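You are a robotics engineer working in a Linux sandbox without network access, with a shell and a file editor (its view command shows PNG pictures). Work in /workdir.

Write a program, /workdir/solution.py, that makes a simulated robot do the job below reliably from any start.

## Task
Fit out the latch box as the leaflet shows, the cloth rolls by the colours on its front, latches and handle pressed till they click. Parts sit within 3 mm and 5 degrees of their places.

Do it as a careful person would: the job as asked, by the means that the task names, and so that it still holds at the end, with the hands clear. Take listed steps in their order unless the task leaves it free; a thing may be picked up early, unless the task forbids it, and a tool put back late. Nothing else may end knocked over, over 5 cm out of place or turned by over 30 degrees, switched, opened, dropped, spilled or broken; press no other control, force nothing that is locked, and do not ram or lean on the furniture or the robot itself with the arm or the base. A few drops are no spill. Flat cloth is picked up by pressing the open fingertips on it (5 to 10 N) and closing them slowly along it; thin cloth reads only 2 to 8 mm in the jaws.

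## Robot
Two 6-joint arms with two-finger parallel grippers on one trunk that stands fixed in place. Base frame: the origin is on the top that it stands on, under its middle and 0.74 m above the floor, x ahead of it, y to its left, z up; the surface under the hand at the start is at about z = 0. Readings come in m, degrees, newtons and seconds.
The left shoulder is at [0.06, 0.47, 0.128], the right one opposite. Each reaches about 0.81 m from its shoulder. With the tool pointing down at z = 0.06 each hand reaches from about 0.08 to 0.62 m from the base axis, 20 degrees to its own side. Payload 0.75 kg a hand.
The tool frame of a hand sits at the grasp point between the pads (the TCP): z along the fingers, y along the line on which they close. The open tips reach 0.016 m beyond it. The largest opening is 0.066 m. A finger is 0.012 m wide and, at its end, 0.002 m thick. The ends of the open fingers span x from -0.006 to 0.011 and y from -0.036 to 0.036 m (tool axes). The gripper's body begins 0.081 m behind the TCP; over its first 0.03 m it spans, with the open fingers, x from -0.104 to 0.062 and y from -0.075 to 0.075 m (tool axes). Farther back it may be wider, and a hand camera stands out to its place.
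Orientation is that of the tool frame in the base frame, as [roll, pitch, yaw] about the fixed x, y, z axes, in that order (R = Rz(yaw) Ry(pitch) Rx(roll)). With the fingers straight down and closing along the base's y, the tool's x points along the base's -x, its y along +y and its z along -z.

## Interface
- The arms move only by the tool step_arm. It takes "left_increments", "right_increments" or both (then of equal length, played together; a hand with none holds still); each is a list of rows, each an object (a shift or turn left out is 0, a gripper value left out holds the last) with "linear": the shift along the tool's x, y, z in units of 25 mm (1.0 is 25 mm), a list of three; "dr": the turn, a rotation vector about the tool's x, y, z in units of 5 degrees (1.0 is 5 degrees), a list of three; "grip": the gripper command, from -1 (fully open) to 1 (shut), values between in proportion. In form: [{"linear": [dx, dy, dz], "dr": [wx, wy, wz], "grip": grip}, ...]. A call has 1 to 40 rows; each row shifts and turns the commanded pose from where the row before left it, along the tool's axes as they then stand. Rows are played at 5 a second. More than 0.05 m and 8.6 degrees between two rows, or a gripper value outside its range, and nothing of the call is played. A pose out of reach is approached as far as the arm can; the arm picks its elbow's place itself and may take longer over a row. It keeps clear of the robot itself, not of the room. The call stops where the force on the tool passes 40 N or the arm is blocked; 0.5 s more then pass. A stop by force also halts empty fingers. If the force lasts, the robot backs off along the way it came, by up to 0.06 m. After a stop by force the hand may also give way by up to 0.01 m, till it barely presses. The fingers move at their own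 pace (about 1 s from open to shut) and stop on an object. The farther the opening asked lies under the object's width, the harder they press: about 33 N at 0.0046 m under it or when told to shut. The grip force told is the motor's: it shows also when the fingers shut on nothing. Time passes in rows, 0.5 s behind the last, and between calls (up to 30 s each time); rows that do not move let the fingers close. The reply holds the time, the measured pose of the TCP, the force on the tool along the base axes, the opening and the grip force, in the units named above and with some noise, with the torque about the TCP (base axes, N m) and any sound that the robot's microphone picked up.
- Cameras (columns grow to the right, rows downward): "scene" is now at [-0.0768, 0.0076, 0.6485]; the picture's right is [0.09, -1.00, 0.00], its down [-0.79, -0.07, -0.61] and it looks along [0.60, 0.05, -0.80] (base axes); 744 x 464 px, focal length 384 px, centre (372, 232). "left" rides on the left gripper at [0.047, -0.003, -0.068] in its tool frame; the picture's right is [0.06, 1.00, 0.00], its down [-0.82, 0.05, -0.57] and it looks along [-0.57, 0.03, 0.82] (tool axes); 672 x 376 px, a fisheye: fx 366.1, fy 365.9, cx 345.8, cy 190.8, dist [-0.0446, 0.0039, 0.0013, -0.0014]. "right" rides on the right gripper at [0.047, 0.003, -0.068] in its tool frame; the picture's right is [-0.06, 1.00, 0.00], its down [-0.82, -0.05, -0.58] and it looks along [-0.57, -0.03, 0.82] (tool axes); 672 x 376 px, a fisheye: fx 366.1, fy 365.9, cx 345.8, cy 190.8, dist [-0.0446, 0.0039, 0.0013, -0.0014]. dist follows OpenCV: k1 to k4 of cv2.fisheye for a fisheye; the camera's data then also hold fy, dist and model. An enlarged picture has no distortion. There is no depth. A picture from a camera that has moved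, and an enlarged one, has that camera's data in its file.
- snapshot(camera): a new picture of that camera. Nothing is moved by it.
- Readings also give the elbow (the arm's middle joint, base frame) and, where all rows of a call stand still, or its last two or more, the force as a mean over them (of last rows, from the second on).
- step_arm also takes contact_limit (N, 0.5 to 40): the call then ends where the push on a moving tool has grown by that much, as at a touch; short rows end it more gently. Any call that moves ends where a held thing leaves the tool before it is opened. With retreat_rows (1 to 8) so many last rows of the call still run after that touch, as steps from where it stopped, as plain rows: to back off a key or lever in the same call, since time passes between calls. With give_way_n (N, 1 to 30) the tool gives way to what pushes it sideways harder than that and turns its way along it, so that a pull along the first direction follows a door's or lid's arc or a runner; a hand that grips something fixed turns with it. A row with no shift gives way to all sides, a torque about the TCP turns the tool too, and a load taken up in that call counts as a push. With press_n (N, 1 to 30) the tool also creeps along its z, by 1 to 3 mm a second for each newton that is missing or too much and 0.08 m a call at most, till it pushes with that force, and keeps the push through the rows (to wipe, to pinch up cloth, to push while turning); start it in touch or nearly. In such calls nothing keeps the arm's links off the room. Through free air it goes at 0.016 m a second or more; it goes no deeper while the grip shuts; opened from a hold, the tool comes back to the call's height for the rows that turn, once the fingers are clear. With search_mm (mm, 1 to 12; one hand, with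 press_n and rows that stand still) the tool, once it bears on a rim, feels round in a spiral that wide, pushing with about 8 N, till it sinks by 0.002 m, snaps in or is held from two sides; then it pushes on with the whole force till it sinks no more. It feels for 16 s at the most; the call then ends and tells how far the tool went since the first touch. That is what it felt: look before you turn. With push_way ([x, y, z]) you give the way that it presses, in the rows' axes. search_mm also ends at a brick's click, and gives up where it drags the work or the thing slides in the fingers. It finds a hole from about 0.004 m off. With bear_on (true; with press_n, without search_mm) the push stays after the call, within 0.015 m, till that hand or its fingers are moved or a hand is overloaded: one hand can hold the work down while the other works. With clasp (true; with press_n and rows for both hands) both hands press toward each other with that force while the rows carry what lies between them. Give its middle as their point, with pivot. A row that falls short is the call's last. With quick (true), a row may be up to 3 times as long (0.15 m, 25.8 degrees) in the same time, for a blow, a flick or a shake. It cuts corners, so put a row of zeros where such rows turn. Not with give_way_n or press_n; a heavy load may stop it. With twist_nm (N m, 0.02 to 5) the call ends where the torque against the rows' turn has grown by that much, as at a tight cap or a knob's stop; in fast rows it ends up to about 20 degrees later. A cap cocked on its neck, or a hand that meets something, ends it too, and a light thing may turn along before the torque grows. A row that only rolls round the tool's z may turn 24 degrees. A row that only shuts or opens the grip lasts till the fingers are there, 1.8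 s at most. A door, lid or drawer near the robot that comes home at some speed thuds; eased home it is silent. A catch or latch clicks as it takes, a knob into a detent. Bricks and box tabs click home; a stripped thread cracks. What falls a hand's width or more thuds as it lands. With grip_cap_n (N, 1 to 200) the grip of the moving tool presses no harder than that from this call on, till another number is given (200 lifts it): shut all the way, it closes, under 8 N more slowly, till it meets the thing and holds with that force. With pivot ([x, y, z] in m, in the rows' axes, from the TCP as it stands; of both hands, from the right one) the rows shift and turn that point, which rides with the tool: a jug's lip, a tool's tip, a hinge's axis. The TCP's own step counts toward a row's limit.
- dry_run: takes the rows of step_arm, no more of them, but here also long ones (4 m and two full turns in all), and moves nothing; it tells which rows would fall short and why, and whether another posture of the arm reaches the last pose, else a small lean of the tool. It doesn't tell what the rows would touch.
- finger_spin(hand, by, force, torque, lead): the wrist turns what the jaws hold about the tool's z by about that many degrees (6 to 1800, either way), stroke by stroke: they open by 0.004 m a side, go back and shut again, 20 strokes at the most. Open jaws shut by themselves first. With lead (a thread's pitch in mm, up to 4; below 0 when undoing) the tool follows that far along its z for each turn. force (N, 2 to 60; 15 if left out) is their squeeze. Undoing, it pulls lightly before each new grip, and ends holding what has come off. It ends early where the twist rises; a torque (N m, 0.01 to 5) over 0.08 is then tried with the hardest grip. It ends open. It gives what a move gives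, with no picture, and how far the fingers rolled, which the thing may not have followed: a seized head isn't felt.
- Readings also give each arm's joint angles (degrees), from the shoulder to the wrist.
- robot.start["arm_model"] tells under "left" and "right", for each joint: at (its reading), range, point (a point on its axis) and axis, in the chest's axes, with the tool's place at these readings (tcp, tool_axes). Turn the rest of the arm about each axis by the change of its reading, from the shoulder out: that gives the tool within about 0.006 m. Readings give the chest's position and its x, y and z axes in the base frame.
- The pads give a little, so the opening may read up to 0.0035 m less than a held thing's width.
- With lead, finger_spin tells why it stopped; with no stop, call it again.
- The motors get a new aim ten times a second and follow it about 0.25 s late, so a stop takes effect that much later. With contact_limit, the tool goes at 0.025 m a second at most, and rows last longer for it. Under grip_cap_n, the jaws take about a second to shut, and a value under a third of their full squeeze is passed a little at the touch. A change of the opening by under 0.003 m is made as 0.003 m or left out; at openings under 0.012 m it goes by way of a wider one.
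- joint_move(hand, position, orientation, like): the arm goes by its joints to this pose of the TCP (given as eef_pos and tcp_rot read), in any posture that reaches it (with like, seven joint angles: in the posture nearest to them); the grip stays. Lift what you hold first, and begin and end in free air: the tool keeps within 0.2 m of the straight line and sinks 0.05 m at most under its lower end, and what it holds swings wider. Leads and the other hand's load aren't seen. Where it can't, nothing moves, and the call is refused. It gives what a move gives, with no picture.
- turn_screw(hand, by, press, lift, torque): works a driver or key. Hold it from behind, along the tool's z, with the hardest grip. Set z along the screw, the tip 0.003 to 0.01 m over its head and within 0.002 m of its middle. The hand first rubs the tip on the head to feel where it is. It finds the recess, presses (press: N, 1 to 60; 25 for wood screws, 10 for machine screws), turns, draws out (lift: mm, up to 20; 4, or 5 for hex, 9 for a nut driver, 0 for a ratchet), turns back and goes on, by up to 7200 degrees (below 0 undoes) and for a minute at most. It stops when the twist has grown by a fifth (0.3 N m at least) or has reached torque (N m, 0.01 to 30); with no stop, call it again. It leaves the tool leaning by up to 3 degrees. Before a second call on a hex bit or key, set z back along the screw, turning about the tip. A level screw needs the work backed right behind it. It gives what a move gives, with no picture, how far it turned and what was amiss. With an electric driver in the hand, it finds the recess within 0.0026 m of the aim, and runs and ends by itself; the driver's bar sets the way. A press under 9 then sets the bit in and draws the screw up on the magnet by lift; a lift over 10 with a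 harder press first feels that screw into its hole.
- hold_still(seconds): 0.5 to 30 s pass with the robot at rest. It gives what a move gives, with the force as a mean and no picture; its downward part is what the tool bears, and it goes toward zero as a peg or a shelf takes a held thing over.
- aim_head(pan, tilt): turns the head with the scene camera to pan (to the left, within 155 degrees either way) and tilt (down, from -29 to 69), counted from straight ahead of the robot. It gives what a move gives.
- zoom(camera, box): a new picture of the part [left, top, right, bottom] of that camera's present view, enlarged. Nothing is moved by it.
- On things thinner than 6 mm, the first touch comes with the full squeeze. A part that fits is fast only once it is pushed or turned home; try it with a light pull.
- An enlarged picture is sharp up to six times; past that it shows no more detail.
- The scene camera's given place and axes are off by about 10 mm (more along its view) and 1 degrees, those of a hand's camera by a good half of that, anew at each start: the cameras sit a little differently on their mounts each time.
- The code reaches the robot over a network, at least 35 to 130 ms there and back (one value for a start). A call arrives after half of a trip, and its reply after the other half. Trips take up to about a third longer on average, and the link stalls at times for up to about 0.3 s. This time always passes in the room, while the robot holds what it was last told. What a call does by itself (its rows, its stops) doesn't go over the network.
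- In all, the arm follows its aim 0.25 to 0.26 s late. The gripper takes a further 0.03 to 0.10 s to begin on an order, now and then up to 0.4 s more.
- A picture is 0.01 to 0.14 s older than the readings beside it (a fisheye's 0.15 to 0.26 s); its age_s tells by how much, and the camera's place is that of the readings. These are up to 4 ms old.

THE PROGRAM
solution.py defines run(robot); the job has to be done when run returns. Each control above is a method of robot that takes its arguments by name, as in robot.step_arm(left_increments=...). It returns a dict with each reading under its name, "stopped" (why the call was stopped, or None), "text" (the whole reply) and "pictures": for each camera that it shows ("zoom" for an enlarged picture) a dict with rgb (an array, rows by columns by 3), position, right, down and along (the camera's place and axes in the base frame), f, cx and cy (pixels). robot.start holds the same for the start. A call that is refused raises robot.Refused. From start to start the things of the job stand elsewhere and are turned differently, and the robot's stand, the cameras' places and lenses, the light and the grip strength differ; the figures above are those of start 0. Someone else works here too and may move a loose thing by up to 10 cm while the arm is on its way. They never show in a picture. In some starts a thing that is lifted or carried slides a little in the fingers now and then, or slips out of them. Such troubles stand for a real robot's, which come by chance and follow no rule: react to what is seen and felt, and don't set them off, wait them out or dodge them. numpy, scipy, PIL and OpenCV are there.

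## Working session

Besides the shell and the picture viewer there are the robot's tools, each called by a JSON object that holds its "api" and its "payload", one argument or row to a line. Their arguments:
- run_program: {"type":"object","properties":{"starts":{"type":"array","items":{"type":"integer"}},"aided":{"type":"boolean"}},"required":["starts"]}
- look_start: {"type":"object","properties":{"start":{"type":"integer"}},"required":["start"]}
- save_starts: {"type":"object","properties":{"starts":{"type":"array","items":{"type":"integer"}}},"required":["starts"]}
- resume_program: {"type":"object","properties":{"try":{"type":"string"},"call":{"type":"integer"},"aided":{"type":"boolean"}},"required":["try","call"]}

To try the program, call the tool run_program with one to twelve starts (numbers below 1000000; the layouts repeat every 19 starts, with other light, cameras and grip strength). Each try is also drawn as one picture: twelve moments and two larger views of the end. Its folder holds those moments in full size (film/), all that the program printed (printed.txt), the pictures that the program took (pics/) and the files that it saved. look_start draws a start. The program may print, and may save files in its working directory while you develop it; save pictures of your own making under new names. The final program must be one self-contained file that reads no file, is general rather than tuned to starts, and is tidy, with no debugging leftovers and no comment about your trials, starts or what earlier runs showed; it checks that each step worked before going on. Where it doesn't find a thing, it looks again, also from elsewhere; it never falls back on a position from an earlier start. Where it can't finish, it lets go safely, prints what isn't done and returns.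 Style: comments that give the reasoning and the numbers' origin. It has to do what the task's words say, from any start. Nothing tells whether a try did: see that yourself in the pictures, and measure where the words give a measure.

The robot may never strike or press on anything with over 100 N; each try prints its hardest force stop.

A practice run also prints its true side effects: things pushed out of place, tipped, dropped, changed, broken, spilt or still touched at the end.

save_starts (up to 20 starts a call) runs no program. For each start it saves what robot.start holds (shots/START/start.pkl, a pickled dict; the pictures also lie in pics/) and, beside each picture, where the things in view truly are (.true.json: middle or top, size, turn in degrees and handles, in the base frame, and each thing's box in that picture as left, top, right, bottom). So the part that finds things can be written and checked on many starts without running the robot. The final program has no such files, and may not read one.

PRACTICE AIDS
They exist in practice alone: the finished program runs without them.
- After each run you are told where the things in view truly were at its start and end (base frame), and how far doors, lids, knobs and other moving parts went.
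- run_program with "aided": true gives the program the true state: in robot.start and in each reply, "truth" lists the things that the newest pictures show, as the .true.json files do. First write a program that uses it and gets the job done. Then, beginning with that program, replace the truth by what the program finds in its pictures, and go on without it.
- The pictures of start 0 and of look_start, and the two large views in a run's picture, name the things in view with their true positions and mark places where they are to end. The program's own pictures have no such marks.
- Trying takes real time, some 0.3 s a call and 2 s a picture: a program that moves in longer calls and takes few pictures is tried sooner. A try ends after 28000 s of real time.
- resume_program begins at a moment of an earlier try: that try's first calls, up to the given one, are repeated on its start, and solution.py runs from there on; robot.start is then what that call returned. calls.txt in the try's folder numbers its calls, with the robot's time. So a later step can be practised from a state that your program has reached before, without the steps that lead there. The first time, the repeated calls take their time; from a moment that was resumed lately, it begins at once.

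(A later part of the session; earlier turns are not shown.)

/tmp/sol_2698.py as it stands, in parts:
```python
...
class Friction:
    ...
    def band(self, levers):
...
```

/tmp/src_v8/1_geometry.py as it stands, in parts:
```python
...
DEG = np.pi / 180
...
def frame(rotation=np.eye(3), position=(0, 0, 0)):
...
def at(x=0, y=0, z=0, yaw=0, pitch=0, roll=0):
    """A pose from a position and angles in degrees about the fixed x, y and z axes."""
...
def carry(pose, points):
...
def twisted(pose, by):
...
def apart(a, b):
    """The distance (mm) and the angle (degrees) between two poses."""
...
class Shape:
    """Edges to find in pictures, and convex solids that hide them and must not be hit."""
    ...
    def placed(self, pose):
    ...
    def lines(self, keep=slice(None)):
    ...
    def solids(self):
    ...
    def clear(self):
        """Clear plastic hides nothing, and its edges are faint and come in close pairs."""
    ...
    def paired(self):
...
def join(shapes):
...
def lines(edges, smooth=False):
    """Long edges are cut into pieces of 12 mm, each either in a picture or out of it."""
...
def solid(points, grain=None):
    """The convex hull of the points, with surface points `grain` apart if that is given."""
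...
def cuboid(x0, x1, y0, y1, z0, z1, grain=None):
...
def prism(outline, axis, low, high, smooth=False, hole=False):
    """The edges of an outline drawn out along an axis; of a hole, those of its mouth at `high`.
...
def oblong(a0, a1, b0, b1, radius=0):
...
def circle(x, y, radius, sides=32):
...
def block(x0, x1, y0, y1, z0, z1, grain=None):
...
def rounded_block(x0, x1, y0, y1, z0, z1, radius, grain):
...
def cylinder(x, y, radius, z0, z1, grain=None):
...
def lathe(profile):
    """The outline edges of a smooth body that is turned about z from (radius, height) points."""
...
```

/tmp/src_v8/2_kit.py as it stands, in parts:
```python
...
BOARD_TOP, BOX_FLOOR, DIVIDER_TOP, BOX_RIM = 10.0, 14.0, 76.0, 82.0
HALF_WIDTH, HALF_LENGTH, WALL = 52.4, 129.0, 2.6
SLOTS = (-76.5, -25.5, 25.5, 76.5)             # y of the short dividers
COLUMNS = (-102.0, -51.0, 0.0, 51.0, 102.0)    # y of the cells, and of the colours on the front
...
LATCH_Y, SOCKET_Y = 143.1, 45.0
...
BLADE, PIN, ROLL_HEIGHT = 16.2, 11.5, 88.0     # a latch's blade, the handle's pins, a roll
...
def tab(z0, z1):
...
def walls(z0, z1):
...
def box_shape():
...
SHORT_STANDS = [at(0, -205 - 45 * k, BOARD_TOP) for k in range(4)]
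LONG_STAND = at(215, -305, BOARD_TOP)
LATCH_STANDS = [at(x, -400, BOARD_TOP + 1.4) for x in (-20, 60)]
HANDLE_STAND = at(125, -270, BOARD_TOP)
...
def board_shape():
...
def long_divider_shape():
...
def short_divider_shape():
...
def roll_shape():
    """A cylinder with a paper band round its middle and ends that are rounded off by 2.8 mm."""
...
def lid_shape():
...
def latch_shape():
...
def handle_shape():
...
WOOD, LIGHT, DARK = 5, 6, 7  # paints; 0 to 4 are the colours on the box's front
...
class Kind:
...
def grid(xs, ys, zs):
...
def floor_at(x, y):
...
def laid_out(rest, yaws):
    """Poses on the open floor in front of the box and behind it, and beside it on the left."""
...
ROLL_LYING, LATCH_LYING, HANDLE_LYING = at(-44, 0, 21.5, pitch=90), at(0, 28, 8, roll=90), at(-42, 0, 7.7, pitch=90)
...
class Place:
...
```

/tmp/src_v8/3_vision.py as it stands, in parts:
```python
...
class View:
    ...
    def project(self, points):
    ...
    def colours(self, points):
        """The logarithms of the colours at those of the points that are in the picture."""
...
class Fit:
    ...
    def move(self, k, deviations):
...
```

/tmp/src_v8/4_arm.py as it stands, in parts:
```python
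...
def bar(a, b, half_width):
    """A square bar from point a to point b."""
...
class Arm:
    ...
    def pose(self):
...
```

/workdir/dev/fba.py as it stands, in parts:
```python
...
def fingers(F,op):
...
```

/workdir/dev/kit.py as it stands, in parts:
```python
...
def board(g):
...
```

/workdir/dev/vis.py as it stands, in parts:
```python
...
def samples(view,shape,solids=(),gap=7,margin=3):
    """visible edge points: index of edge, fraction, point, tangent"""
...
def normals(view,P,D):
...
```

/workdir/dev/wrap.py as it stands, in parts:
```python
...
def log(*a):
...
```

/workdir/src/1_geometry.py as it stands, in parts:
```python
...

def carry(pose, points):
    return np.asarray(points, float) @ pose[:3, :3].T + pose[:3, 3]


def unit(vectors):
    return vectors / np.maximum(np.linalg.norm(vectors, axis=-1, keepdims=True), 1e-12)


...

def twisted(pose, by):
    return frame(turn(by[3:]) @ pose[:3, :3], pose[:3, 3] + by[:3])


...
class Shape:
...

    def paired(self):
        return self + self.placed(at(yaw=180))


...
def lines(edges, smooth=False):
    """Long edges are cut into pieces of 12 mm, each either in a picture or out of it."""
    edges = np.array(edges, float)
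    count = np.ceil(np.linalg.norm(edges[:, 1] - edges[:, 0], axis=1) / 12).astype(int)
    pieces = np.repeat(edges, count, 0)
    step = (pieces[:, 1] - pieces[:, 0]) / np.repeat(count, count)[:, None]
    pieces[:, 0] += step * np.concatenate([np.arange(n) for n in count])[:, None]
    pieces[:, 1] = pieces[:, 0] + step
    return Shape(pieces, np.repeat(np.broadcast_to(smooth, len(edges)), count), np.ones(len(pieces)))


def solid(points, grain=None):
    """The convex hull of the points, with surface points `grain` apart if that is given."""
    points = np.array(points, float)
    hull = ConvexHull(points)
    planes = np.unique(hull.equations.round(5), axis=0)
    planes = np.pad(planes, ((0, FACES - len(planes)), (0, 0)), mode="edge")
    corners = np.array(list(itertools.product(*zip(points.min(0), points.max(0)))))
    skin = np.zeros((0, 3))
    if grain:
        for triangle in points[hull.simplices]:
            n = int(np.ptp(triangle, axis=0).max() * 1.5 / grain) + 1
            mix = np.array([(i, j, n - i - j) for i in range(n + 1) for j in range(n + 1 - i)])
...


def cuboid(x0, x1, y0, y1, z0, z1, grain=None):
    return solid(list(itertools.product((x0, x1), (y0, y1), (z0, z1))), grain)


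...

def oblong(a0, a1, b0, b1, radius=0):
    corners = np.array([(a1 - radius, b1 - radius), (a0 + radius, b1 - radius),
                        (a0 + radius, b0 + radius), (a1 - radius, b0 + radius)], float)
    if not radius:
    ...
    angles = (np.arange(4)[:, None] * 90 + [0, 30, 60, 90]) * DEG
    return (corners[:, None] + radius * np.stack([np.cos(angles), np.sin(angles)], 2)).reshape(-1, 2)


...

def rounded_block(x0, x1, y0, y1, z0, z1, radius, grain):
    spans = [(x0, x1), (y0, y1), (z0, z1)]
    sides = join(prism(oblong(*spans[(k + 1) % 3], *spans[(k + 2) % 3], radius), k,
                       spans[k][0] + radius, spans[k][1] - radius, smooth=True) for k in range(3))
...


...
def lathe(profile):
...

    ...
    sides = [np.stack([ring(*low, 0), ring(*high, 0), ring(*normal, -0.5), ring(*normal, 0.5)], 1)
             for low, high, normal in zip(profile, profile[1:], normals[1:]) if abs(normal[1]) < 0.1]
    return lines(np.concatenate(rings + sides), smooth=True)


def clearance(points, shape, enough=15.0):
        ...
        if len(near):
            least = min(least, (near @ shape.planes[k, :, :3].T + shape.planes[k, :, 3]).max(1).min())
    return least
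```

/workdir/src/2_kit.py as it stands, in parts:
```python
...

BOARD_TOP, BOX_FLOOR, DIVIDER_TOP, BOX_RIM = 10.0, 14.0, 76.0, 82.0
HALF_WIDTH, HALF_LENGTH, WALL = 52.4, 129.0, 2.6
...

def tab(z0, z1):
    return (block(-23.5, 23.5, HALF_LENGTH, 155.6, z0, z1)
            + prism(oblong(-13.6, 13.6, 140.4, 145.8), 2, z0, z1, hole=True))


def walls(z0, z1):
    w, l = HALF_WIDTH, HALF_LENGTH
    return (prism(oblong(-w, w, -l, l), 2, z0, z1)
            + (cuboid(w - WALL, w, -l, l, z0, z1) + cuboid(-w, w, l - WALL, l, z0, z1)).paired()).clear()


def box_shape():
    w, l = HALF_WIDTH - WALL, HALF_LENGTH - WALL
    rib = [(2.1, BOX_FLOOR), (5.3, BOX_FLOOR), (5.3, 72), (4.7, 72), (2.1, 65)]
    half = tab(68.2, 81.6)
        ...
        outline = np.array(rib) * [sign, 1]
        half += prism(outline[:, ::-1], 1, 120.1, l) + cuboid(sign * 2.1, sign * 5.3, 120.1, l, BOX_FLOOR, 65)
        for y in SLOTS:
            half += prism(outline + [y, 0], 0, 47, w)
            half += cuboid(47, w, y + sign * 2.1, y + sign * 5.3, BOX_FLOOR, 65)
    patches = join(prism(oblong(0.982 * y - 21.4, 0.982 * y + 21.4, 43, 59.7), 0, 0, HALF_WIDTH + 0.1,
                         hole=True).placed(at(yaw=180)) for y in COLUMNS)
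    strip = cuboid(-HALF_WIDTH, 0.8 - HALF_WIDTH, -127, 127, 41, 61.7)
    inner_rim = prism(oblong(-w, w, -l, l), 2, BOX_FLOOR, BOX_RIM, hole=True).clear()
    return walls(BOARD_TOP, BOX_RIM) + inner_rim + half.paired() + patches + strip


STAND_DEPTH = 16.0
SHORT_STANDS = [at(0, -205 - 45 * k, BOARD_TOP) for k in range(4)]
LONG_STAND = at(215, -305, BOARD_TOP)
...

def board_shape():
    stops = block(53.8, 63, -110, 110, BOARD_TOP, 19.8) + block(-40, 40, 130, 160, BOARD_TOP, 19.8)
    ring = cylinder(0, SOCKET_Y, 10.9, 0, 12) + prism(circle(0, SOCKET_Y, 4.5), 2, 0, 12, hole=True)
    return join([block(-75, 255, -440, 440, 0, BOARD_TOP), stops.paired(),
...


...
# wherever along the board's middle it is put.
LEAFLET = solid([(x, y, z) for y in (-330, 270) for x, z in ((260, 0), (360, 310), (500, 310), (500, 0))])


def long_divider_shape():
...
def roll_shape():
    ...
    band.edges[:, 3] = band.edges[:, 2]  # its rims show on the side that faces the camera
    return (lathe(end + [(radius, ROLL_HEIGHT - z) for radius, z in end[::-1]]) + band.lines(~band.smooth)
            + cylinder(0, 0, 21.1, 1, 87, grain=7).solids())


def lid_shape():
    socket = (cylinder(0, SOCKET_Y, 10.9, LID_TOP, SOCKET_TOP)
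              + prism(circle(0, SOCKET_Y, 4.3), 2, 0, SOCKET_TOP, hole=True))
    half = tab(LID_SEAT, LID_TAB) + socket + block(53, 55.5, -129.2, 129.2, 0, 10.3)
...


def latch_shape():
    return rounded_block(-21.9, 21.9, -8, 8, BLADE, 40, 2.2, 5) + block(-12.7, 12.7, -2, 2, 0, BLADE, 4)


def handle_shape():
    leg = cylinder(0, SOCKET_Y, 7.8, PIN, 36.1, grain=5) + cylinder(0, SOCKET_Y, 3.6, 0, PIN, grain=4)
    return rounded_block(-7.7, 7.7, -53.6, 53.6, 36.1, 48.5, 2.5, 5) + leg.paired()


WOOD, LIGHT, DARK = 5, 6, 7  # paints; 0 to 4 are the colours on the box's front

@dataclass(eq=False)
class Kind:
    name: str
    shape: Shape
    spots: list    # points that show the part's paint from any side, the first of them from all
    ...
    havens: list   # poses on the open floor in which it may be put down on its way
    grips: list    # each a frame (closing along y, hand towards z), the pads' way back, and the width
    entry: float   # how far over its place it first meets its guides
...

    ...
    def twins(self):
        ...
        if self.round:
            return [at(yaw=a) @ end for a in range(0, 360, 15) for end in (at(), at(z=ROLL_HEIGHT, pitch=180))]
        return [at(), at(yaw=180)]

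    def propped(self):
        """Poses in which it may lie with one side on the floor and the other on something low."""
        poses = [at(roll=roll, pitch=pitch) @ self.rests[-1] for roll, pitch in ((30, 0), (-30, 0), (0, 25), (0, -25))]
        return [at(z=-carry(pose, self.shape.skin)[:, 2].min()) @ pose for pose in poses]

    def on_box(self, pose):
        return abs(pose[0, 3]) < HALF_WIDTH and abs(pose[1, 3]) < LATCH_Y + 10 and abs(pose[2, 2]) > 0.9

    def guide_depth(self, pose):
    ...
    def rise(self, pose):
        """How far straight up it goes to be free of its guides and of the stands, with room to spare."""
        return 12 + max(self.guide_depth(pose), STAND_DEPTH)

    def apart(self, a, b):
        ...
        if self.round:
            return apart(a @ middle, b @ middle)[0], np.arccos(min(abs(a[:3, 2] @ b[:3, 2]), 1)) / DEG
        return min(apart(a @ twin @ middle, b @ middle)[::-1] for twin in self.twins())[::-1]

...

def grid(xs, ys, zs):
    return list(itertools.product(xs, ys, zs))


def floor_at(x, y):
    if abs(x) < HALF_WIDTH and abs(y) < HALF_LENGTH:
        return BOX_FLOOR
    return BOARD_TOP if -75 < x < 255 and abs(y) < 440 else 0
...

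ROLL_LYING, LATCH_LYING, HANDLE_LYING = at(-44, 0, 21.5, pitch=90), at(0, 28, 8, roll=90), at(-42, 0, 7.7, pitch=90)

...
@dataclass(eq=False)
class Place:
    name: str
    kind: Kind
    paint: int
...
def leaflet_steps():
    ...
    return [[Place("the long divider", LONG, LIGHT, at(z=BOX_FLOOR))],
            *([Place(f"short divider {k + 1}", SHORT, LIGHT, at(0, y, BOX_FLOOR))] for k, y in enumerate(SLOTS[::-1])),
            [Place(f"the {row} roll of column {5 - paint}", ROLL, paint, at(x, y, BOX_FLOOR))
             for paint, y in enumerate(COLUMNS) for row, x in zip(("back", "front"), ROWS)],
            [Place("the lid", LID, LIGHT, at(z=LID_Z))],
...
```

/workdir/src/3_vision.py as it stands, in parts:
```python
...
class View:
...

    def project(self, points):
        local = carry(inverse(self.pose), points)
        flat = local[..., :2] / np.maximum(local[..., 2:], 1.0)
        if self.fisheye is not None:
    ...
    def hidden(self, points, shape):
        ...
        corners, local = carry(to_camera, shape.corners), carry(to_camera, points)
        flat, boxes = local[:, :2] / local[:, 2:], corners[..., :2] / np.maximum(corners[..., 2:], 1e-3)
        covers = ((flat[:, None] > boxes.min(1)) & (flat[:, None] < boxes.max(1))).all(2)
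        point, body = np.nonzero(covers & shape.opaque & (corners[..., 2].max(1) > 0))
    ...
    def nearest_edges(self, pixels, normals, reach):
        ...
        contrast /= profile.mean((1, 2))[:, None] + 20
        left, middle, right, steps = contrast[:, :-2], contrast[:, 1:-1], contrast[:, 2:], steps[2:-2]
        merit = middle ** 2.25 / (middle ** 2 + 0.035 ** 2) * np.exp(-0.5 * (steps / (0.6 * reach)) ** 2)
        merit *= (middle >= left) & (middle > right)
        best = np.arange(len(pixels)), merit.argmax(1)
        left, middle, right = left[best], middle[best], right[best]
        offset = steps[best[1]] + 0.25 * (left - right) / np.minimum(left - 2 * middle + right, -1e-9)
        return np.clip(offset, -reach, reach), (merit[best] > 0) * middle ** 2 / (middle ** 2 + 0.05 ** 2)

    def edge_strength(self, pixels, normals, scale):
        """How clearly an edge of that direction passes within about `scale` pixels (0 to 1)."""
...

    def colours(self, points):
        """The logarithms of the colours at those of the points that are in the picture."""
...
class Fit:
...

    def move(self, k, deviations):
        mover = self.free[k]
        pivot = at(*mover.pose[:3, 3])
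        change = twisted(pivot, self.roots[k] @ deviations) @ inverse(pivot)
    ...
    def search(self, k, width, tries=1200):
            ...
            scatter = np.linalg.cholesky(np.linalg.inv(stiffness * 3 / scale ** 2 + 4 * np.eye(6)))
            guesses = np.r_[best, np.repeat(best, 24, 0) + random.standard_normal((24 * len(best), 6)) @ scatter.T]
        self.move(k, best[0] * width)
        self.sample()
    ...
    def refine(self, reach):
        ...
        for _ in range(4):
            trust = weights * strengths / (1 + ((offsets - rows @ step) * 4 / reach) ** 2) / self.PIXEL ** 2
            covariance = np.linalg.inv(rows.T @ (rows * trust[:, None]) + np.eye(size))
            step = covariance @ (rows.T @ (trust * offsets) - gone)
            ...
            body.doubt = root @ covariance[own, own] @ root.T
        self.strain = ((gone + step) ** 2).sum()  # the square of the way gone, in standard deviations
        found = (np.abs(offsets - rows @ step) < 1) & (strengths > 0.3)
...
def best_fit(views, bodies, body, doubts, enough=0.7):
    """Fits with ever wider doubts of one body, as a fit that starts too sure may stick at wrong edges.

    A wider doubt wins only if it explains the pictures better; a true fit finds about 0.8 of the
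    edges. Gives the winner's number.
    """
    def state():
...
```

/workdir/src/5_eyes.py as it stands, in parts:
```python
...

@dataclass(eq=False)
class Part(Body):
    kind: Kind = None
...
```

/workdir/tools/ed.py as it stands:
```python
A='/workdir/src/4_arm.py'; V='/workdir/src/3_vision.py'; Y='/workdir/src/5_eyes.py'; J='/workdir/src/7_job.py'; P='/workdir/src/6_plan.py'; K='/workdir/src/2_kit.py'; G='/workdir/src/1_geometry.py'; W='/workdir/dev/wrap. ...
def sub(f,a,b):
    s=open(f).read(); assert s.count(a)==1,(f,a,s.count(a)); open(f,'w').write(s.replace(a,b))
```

```bash
cd /workdir && python - <<'E'
exec(open('/workdir/tools/ed.py').read())
# geometry
sub(G,'''    return Shape(pieces, np.repeat(np.broadcast_to(smooth, len(edges)), count), np.ones(len(pieces)))
''','''    smooth = np.repeat(np.broadcast_to(smooth, len(edges)), count)
    return Shape(pieces, smooth, np.ones(len(pieces)))
''')
sub(G,'''    return (corners[:, None] + radius * np.stack([np.cos(angles), np.sin(angles)], 2)).reshape(-1, 2)
''','''    arcs = radius * np.stack([np.cos(angles), np.sin(angles)], 2)
    return (corners[:, None] + arcs).reshape(-1, 2)
''')
sub(G,'''             for low, high, normal in zip(profile, profile[1:], normals[1:]) if abs(normal[1]) < 0.1]
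''','''             for low, high, normal in zip(profile, profile[1:], normals[1:])
             if abs(normal[1]) < 0.1]
''')
sub(G,'''            least = min(least, (near @ shape.planes[k, :, :3].T + shape.planes[k, :, 3]).max(1).min())
''','''            heights = near @ shape.planes[k, :, :3].T + shape.planes[k, :, 3]
            least = min(least, heights.max(1).min())
''')
sub(G,'''def carry(pose, points):
''','''def carry(pose, points):
    """The points, given in a pose's frame, in the outer frame."""
''')
sub(G,'''def twisted(pose, by):
''','''def twisted(pose, by):
    """The pose after a twist; the reverse of `twist`."""
''')
sub(G,'''def oblong(a0, a1, b0, b1, radius=0):
''','''def oblong(a0, a1, b0, b1, radius=0):
    """A rectangle's outline, with rounded corners if a radius is given."""
''')
sub(G,'''    def paired(self):
''','''    def paired(self):
        """The shape together with its copy half a turn round z."""
''')
sub(G,'''def rounded_block(x0, x1, y0, y1, z0, z1, radius, grain):
''','''def rounded_block(x0, x1, y0, y1, z0, z1, radius, grain):
    """Rounded edges show only where they form the outline."""
''')
sub(G,'''def unit(vectors):''','''def grid(xs, ys, zs):
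    return list(itertools.product(xs, ys, zs))


def unit(vectors):''')
sub(G,'solid(list(itertools.product((x0, x1), (y0, y1), (z0, z1))), grain)','solid(grid((x0, x1), (y0, y1), (z0, z1)), grain)')
sub(G,'np.array(list(itertools.product(*zip(points.min(0), points.max(0)))))','np.array(grid(*zip(points.min(0), points.max(0))))')
# kit
sub(K,'''def grid(xs, ys, zs):
    return list(itertools.product(xs, ys, zs))


''','')
sub(K,'BOARD_TOP, BOX_FLOOR, DIVIDER_TOP, BOX_RIM = 10.0, 14.0, 76.0, 82.0','BOARD_TOP, BOX_FLOOR, BOX_RIM = 10.0, 14.0, 82.0')
sub(K,'''def tab(z0, z1):
''','''def tab(z0, z1):
    """The slotted tab at an end of the box or the lid."""
''')
sub(K,'''    return (prism(oblong(-w, w, -l, l), 2, z0, z1)
            + (cuboid(w - WALL, w, -l, l, z0, z1) + cuboid(-w, w, l - WALL, l, z0, z1)).paired()).clear()
''','''    two_walls = cuboid(w - WALL, w, -l, l, z0, z1) + cuboid(-w, w, l - WALL, l, z0, z1)
    return (prism(oblong(-w, w, -l, l), 2, z0, z1) + two_walls.paired()).clear()
''')
sub(K,'''def box_shape():
''','''def box_shape():
    """Clear walls with tabs, the pairs of ribs that guide the dividers, and the colour strip."""
''')
sub(K,'''        half += prism(outline[:, ::-1], 1, 120.1, l) + cuboid(sign * 2.1, sign * 5.3, 120.1, l, BOX_FLOOR, 65)
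''','''        half += prism(outline[:, ::-1], 1, 120.1, l)
        half += cuboid(sign * 2.1, sign * 5.3, 120.1, l, BOX_FLOOR, 65)
''')
sub(K,'''    patches = join(prism(oblong(0.982 * y - 21.4, 0.982 * y + 21.4, 43, 59.7), 0, 0, HALF_WIDTH + 0.1,
                         hole=True).placed(at(yaw=180)) for y in COLUMNS)
''','''    outlines = [oblong(0.982 * y - 21.4, 0.982 * y + 21.4, 43, 59.7) for y in COLUMNS]
    patches = join(prism(outline, 0, 0, HALF_WIDTH + 0.1, hole=True) for outline in outlines)
''')
sub(K,'''    return walls(BOARD_TOP, BOX_RIM) + inner_rim + half.paired() + patches + strip
''','''    return join([walls(BOARD_TOP, BOX_RIM), inner_rim, half.paired(),
                 patches.placed(at(yaw=180)), strip])
''')
sub(K,'''STAND_DEPTH = 16.0
''','''# The stands are part of the board. A part is looked for in its stand first, but may be anywhere.
STAND_DEPTH = 16.0
''')
sub(K,'''def board_shape():
''','''def board_shape():
    """The board with the stops that hold the box, and with the parts' stands."""
''')
sub(K,'''LEAFLET = solid([(x, y, z) for y in (-330, 270) for x, z in ((260, 0), (360, 310), (500, 310), (500, 0))])
''','''LEAFLET = solid([(x, y, z) for y in (-330, 270)
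                 for x, z in ((260, 0), (360, 310), (500, 310), (500, 0))])
''')
sub(K,'''    return (lathe(end + [(radius, ROLL_HEIGHT - z) for radius, z in end[::-1]]) + band.lines(~band.smooth)
            + cylinder(0, 0, 21.1, 1, 87, grain=7).solids())
''','''    profile = end + [(radius, ROLL_HEIGHT - z) for radius, z in end[::-1]]
    return lathe(profile) + band.lines(~band.smooth) + cylinder(0, 0, 21.1, 1, 87, grain=7).solids()
''')
sub(K,'''def lid_shape():
''','''def lid_shape():
    """A clear tray upside down, with tabs, the handle's sockets and a block to hold it by."""
''')
sub(K,'''    return rounded_block(-21.9, 21.9, -8, 8, BLADE, 40, 2.2, 5) + block(-12.7, 12.7, -2, 2, 0, BLADE, 4)
''','''    head = rounded_block(-21.9, 21.9, -8, 8, BLADE, 40, radius=2.2, grain=5)
    return head + block(-12.7, 12.7, -2, 2, 0, BLADE, grain=4)
''')
sub(K,'''    leg = cylinder(0, SOCKET_Y, 7.8, PIN, 36.1, grain=5) + cylinder(0, SOCKET_Y, 3.6, 0, PIN, grain=4)
    return rounded_block(-7.7, 7.7, -53.6, 53.6, 36.1, 48.5, 2.5, 5) + leg.paired()
''','''    top = rounded_block(-7.7, 7.7, -53.6, 53.6, 36.1, 48.5, radius=2.5, grain=5)
    leg = cylinder(0, SOCKET_Y, 7.8, PIN, 36.1, grain=5)
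    pin = cylinder(0, SOCKET_Y, 3.6, 0, PIN, grain=4)
    return top + (leg + pin).paired()
''')
sub(K,"WOOD, LIGHT, DARK = 5, 6, 7  # paints; 0 to 4 are the colours on the box's front","LIGHT, DARK = 6, 7  # paints; 0 to 4 are the colours on the box's front, and 5 is the board's wood")
sub(K,'''class Kind:
    name: str''','''class Kind:
    """What all parts of one sort have in common."""
    name: str''')
sub(K,"    grips: list    # each a frame (closing along y, hand towards z), the pads' way back, and the width","    grips: list    # each a frame (closing along y, hand towards z), the pads' way back, the width")
sub(K,'''            return [at(yaw=a) @ end for a in range(0, 360, 15) for end in (at(), at(z=ROLL_HEIGHT, pitch=180))]
''','''            ends = at(), at(z=ROLL_HEIGHT, pitch=180)
            return [at(yaw=yaw) @ end for yaw in range(0, 360, 15) for end in ends]
''')
sub(K,'''        poses = [at(roll=roll, pitch=pitch) @ self.rests[-1] for roll, pitch in ((30, 0), (-30, 0), (0, 25), (0, -25))]
''','''        poses = [at(roll=roll, pitch=pitch) @ self.rests[-1]
                 for roll, pitch in ((30, 0), (-30, 0), (0, 25), (0, -25))]
''')
sub(K,'''        return abs(pose[0, 3]) < HALF_WIDTH and abs(pose[1, 3]) < LATCH_Y + 10 and abs(pose[2, 2]) > 0.9
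''','''        x, y = np.abs(pose[:2, 3])
        return x < HALF_WIDTH and y < LATCH_Y + 10 and abs(pose[2, 2]) > 0.9
''')
sub(K,'"""How far straight up it goes to be free of its guides and of the stands, with room to spare."""','"""How far straight up it goes to be well free of its guides and of the stands."""')
sub(K,'''            return apart(a @ middle, b @ middle)[0], np.arccos(min(abs(a[:3, 2] @ b[:3, 2]), 1)) / DEG
''','''            angle = np.arccos(min(abs(a[:3, 2] @ b[:3, 2]), 1)) / DEG
            return apart(a @ middle, b @ middle)[0], angle
''')
s=open(K).read()
a=s.index('ROLL_LYING, LATCH_LYING'); b=s.index('@dataclass(eq=False)\nclass Place')
s=s[:a]+'''ROLL_LYING = at(-44, 0, 21.5, pitch=90)
LATCH_LYING = at(0, 28, 8, roll=90)
HANDLE_LYING = at(-42, 0, 7.7, pitch=90)

LONG = Kind("long divider", long_divider_shape(),
            spots=grid([0], (0, -115, -51, 51, 115), (52, 42, 58)),
            rests=[at(), at(-31, 0, 1.5, pitch=90)], stands=[LONG_STAND], havens=[],
            grips=[(at(0, 0, 50, yaw=90), 0, 3)], entry=68, play=1.2)
# A short divider is held beside the long one, with its near end in the hand camera's view.
SHORT = Kind("short divider", short_divider_shape(),
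             spots=grid((12, -12, -42, 42), [0], (52, 42, 58)),
             rests=[at(), at(0, 31, 1.5, roll=90)], stands=SHORT_STANDS, havens=[],
             grips=[(at(-24, 0, 51), 0, 3)], entry=68, play=1.2)
# A roll is held by the part of it that stays above the dividers.
ROLL = Kind("cloth roll", roll_shape(),
            spots=[(0, 0, 84), *((*p, 86) for p in circle(0, 0, 16, 8)), (0, 0, 72)],
            rests=[at(), ROLL_LYING], stands=[], havens=laid_out(at(), [0]),
            grips=[(at(0, 0, 80), 0, 43)], entry=68, play=2, round=True)
LID = Kind("lid", lid_shape(),
           spots=grid((0, -8, 8), (0, -28, 28), [48]) + grid((-18, 18), (-150, 150), [12]),
           rests=[at()], stands=[], havens=laid_out(at(), [0]),
           grips=[(at(0, 0, 47.5, yaw=90), 0, 23.8)], entry=28.5, play=0.8, clarity=0.68)
# Beside the lid, only the ends of a latch's head are free for the fingers. Where something stands
# too near those, the latch is first moved by its faces or, lying, by its top and its tip.
LATCH = Kind("latch", latch_shape(),
             spots=grid((0, -17, 17), [0], (28, 21, 36)),
             rests=[at(), LATCH_LYING], stands=LATCH_STANDS,
             havens=laid_out(LATCH_LYING, range(0, 360, 30)),
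             grips=[(at(0, 0, 28, yaw=90), 4.5, 43.8), (at(0, 0, 28), 4.5, 16),
                    *((at(0, 0, 20, roll=90) @ at(yaw=a), 1, 40) for a in (0, 180))],
             entry=BLADE, play=0.8, snaps=True)
# A handle that lies on its side can only be taken by the top and the underside of its bar.
HANDLE = Kind("handle", handle_shape(),
              spots=grid([0], (0, -25, 25, -48, 48), [43]) + grid([0], (-45, 45), [24]),
              rests=[at(), HANDLE_LYING], stands=[HANDLE_STAND],
              havens=laid_out(HANDLE_LYING, range(0, 360, 45)),
              grips=[(at(0, 0, 42.3, yaw=90), 2.7, 15.4),
                     *((at(0, 0, 42.3, yaw=-90, roll=90) @ at(yaw=a), 3, 12.4) for a in (0, 180))],
              entry=PIN, play=0.8, snaps=True)


'''+s[b:]
open(K,'w').write(s)
sub(K,'''            *([Place(f"short divider {k + 1}", SHORT, LIGHT, at(0, y, BOX_FLOOR))] for k, y in enumerate(SLOTS[::-1])),
''','''            *([Place(f"short divider {k + 1}", SHORT, LIGHT, at(0, y, BOX_FLOOR))]
              for k, y in enumerate(SLOTS[::-1])),
''')
sub(K,'''class Place:
''','''class Place:
    """Where the leaflet wants a part, and the part that is there by now."""
''')
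sub(K,'''def floor_at(x, y):
''','''def floor_at(x, y):
    """The height of what is under a point: the box's floor, the board or the table."""
''')
# vision
sub(V,'''        flat, boxes = local[:, :2] / local[:, 2:], corners[..., :2] / np.maximum(corners[..., 2:], 1e-3)
''','''        flat = local[:, :2] / local[:, 2:]
        boxes = corners[..., :2] / np.maximum(corners[..., 2:], 1e-3)
''')
sub(V,'''        left, middle, right, steps = contrast[:, :-2], contrast[:, 1:-1], contrast[:, 2:], steps[2:-2]
        merit = middle ** 2.25 / (middle ** 2 + 0.035 ** 2) * np.exp(-0.5 * (steps / (0.6 * reach)) ** 2)
        merit *= (middle >= left) & (middle > right)
        best = np.arange(len(pixels)), merit.argmax(1)
        left, middle, right = left[best], middle[best], right[best]
        offset = steps[best[1]] + 0.25 * (left - right) / np.minimum(left - 2 * middle + right, -1e-9)
        return np.clip(offset, -reach, reach), (merit[best] > 0) * middle ** 2 / (middle ** 2 + 0.05 ** 2)
''','''        left, middle, right = contrast[:, :-2], contrast[:, 1:-1], contrast[:, 2:]
        steps = steps[2:-2]
        nearness = np.exp(-0.5 * (steps / (0.6 * reach)) ** 2)
        merit = middle ** 2.25 / (middle ** 2 + 0.035 ** 2) * nearness
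        merit *= (middle >= left) & (middle > right)
        best = np.arange(len(pixels)), merit.argmax(1)
        left, middle, right = left[best], middle[best], right[best]
        # A parabola through the peak and its neighbours places the edge between the samples.
        between = 0.25 * (left - right) / np.minimum(left - 2 * middle + right, -1e-9)
        weight = (merit[best] > 0) * middle ** 2 / (middle ** 2 + 0.05 ** 2)
        return np.clip(steps[best[1]] + between, -reach, reach), weight
''')
s=open(V).read()
a=s.index('    def edge_strength('); b=s.index('    def colours(')
s=s[:a]+'''    def edge_maps(self, scale):
        """The picture's edges in eight directions, `scale` times smaller, with a blank border."""
        if scale not in self._edge_maps:
            small = cv2.resize(self.image, None, fx=1 / scale, fy=1 / scale,
                               interpolation=cv2.INTER_AREA)
            dx, dy = (cv2.Sobel(np.log(small + 20), cv2.CV_32F, *order, scale=1 / 8)
                      for order in ((1, 0), (0, 1)))
            xx, xy, yy = (dx * dx).sum(2), (dx * dy).sum(2), (dy * dy).sum(2)
            slope, angle = np.sqrt(xx + yy) + 1e-6, 0.5 * np.arctan2(2 * xy, xx - yy)
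            ridge = slope / (slope + 0.05) * (slope / cv2.dilate(slope, np.ones((3, 3)))) ** 2
            maps = [cv2.GaussianBlur(ridge * np.cos(angle - way) ** 8, (0, 0), 1.0)
                    for way in np.float32(np.arange(8) * np.pi / 8)]
            self._edge_maps[scale] = np.pad(2 * np.array(maps), ((0, 0), (1, 1), (1, 1)))
        return self._edge_maps[scale]

    def edge_strength(self, pixels, normals, scale):
        """How clearly an edge of that direction passes within about `scale` pixels (0 to 1)."""
        maps = self.edge_maps(scale)
        way = np.rint(np.arctan2(normals[:, 1], normals[:, 0]) * 8 / np.pi).astype(int) % 8
        cell = ((pixels + 0.5) / scale + 1).astype(np.int32)
        return maps[way, np.clip(cell[..., 1], 0, maps.shape[1] - 1),
                    np.clip(cell[..., 0], 0, maps.shape[2] - 1)]

'''+s[b:]
open(V,'w').write(s)
sub(V,'''            guesses = np.r_[best, np.repeat(best, 24, 0) + random.standard_normal((24 * len(best), 6)) @ scatter.T]
''','''            noise = random.standard_normal((24 * len(best), 6)) @ scatter.T
            guesses = np.r_[best, np.repeat(best, 24, 0) + noise]
''')
sub(V,'''            trust = weights * strengths / (1 + ((offsets - rows @ step) * 4 / reach) ** 2) / self.PIXEL ** 2
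''','''            misfit = (offsets - rows @ step) * 4 / reach
            trust = weights * strengths / (1 + misfit ** 2) / self.PIXEL ** 2
''')
sub(V,"  # the square of the way gone, in standard deviations","  # the way gone in standard deviations, squared")
sub(V,'''    """Fits with ever wider doubts of one body, as a fit that starts too sure may stick at wrong edges.

    A wider doubt wins only if it explains the pictures better; a true fit finds about 0.8 of the
    edges. Gives the winner's number.
    """''','''    """Fits with ever wider doubts of one body, and gives the number of the doubt that wins.

    A fit that begins too sure may stick at wrong edges. A wider doubt wins only if it explains the
    pictures better; a true fit finds about 0.8 of the edges.
    """''')
sub(V,'''    def move(self, k, deviations):
''','''    def move(self, k, deviations):
        """Moves one body, with all that rides on it, by so many standard deviations."""
''')
sub(V,'''    def project(self, points):
''','''    def project(self, points):
        """The points' pixels; a fisheye follows OpenCV's model."""
''')
E
for f in src/[1-3]*.py; do awk -v f=$(basename $f) 'length>100 {print f":"FNR": "$0}' $f; done; for f in src/[4-7]*.py; do awk -v f=$(basename $f) 'length>100 {print f":"FNR": "length}' $f; done | cut -d_ -f2- | tr '\n' ' '
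```

```text
arm.py:84: 105 arm.py:123: 108 arm.py:148: 102 arm.py:152: 111 arm.py:153: 107 arm.py:156: 104 arm.py:174: 106 arm.py:188: 116 arm.py:199: 121 arm.py:200: 111 arm.py:219: 104 arm.py:252: 104 arm.py:292: 104 arm.py:313: 102 arm.py:318: 109 arm.py:328: 109 arm.py:341: 107 arm.py:344: 103 arm.py:346: 109 arm.py:361: 101 arm.py:363: 102 arm.py:392: 104 arm.py:400: 103 eyes.py:41: 107 eyes.py:48: 107 eyes.py:88: 120 eyes.py:91: 108 eyes.py:105: 106 eyes.py:116: 102 eyes.py:130: 102 eyes.py:149: 109 eyes.py:154: 101 eyes.py:177: 110 eyes.py:183: 106 eyes.py:207: 117 eyes.py:213: 109 eyes.py:231: 109 eyes.py:249: 104 eyes.py:253: 104 eyes.py:254: 106 eyes.py:266: 105 eyes.py:313: 103 eyes.py:315: 107 eyes.py:322: 112 eyes.py:363: 110 eyes.py:373: 108 plan.py:63: 102 plan.py:76: 117 plan.py:115: 104 plan.py:127: 107 plan.py:158: 111 job.py:5: 117 job.py:7: 113 job.py:63: 105 job.py:82: 106 job.py:94: 108 job.py:104: 105 job.py:121: 112 job.py:125: 112 job.py:176: 103 job.py:196: 102 job.py:204: 106 job.py:258: 101 job.py:265: 106 job.py:267: 103 job.py:299: 105 job.py:306: 105 job.py:313: 105 job.py:326: 113 
```

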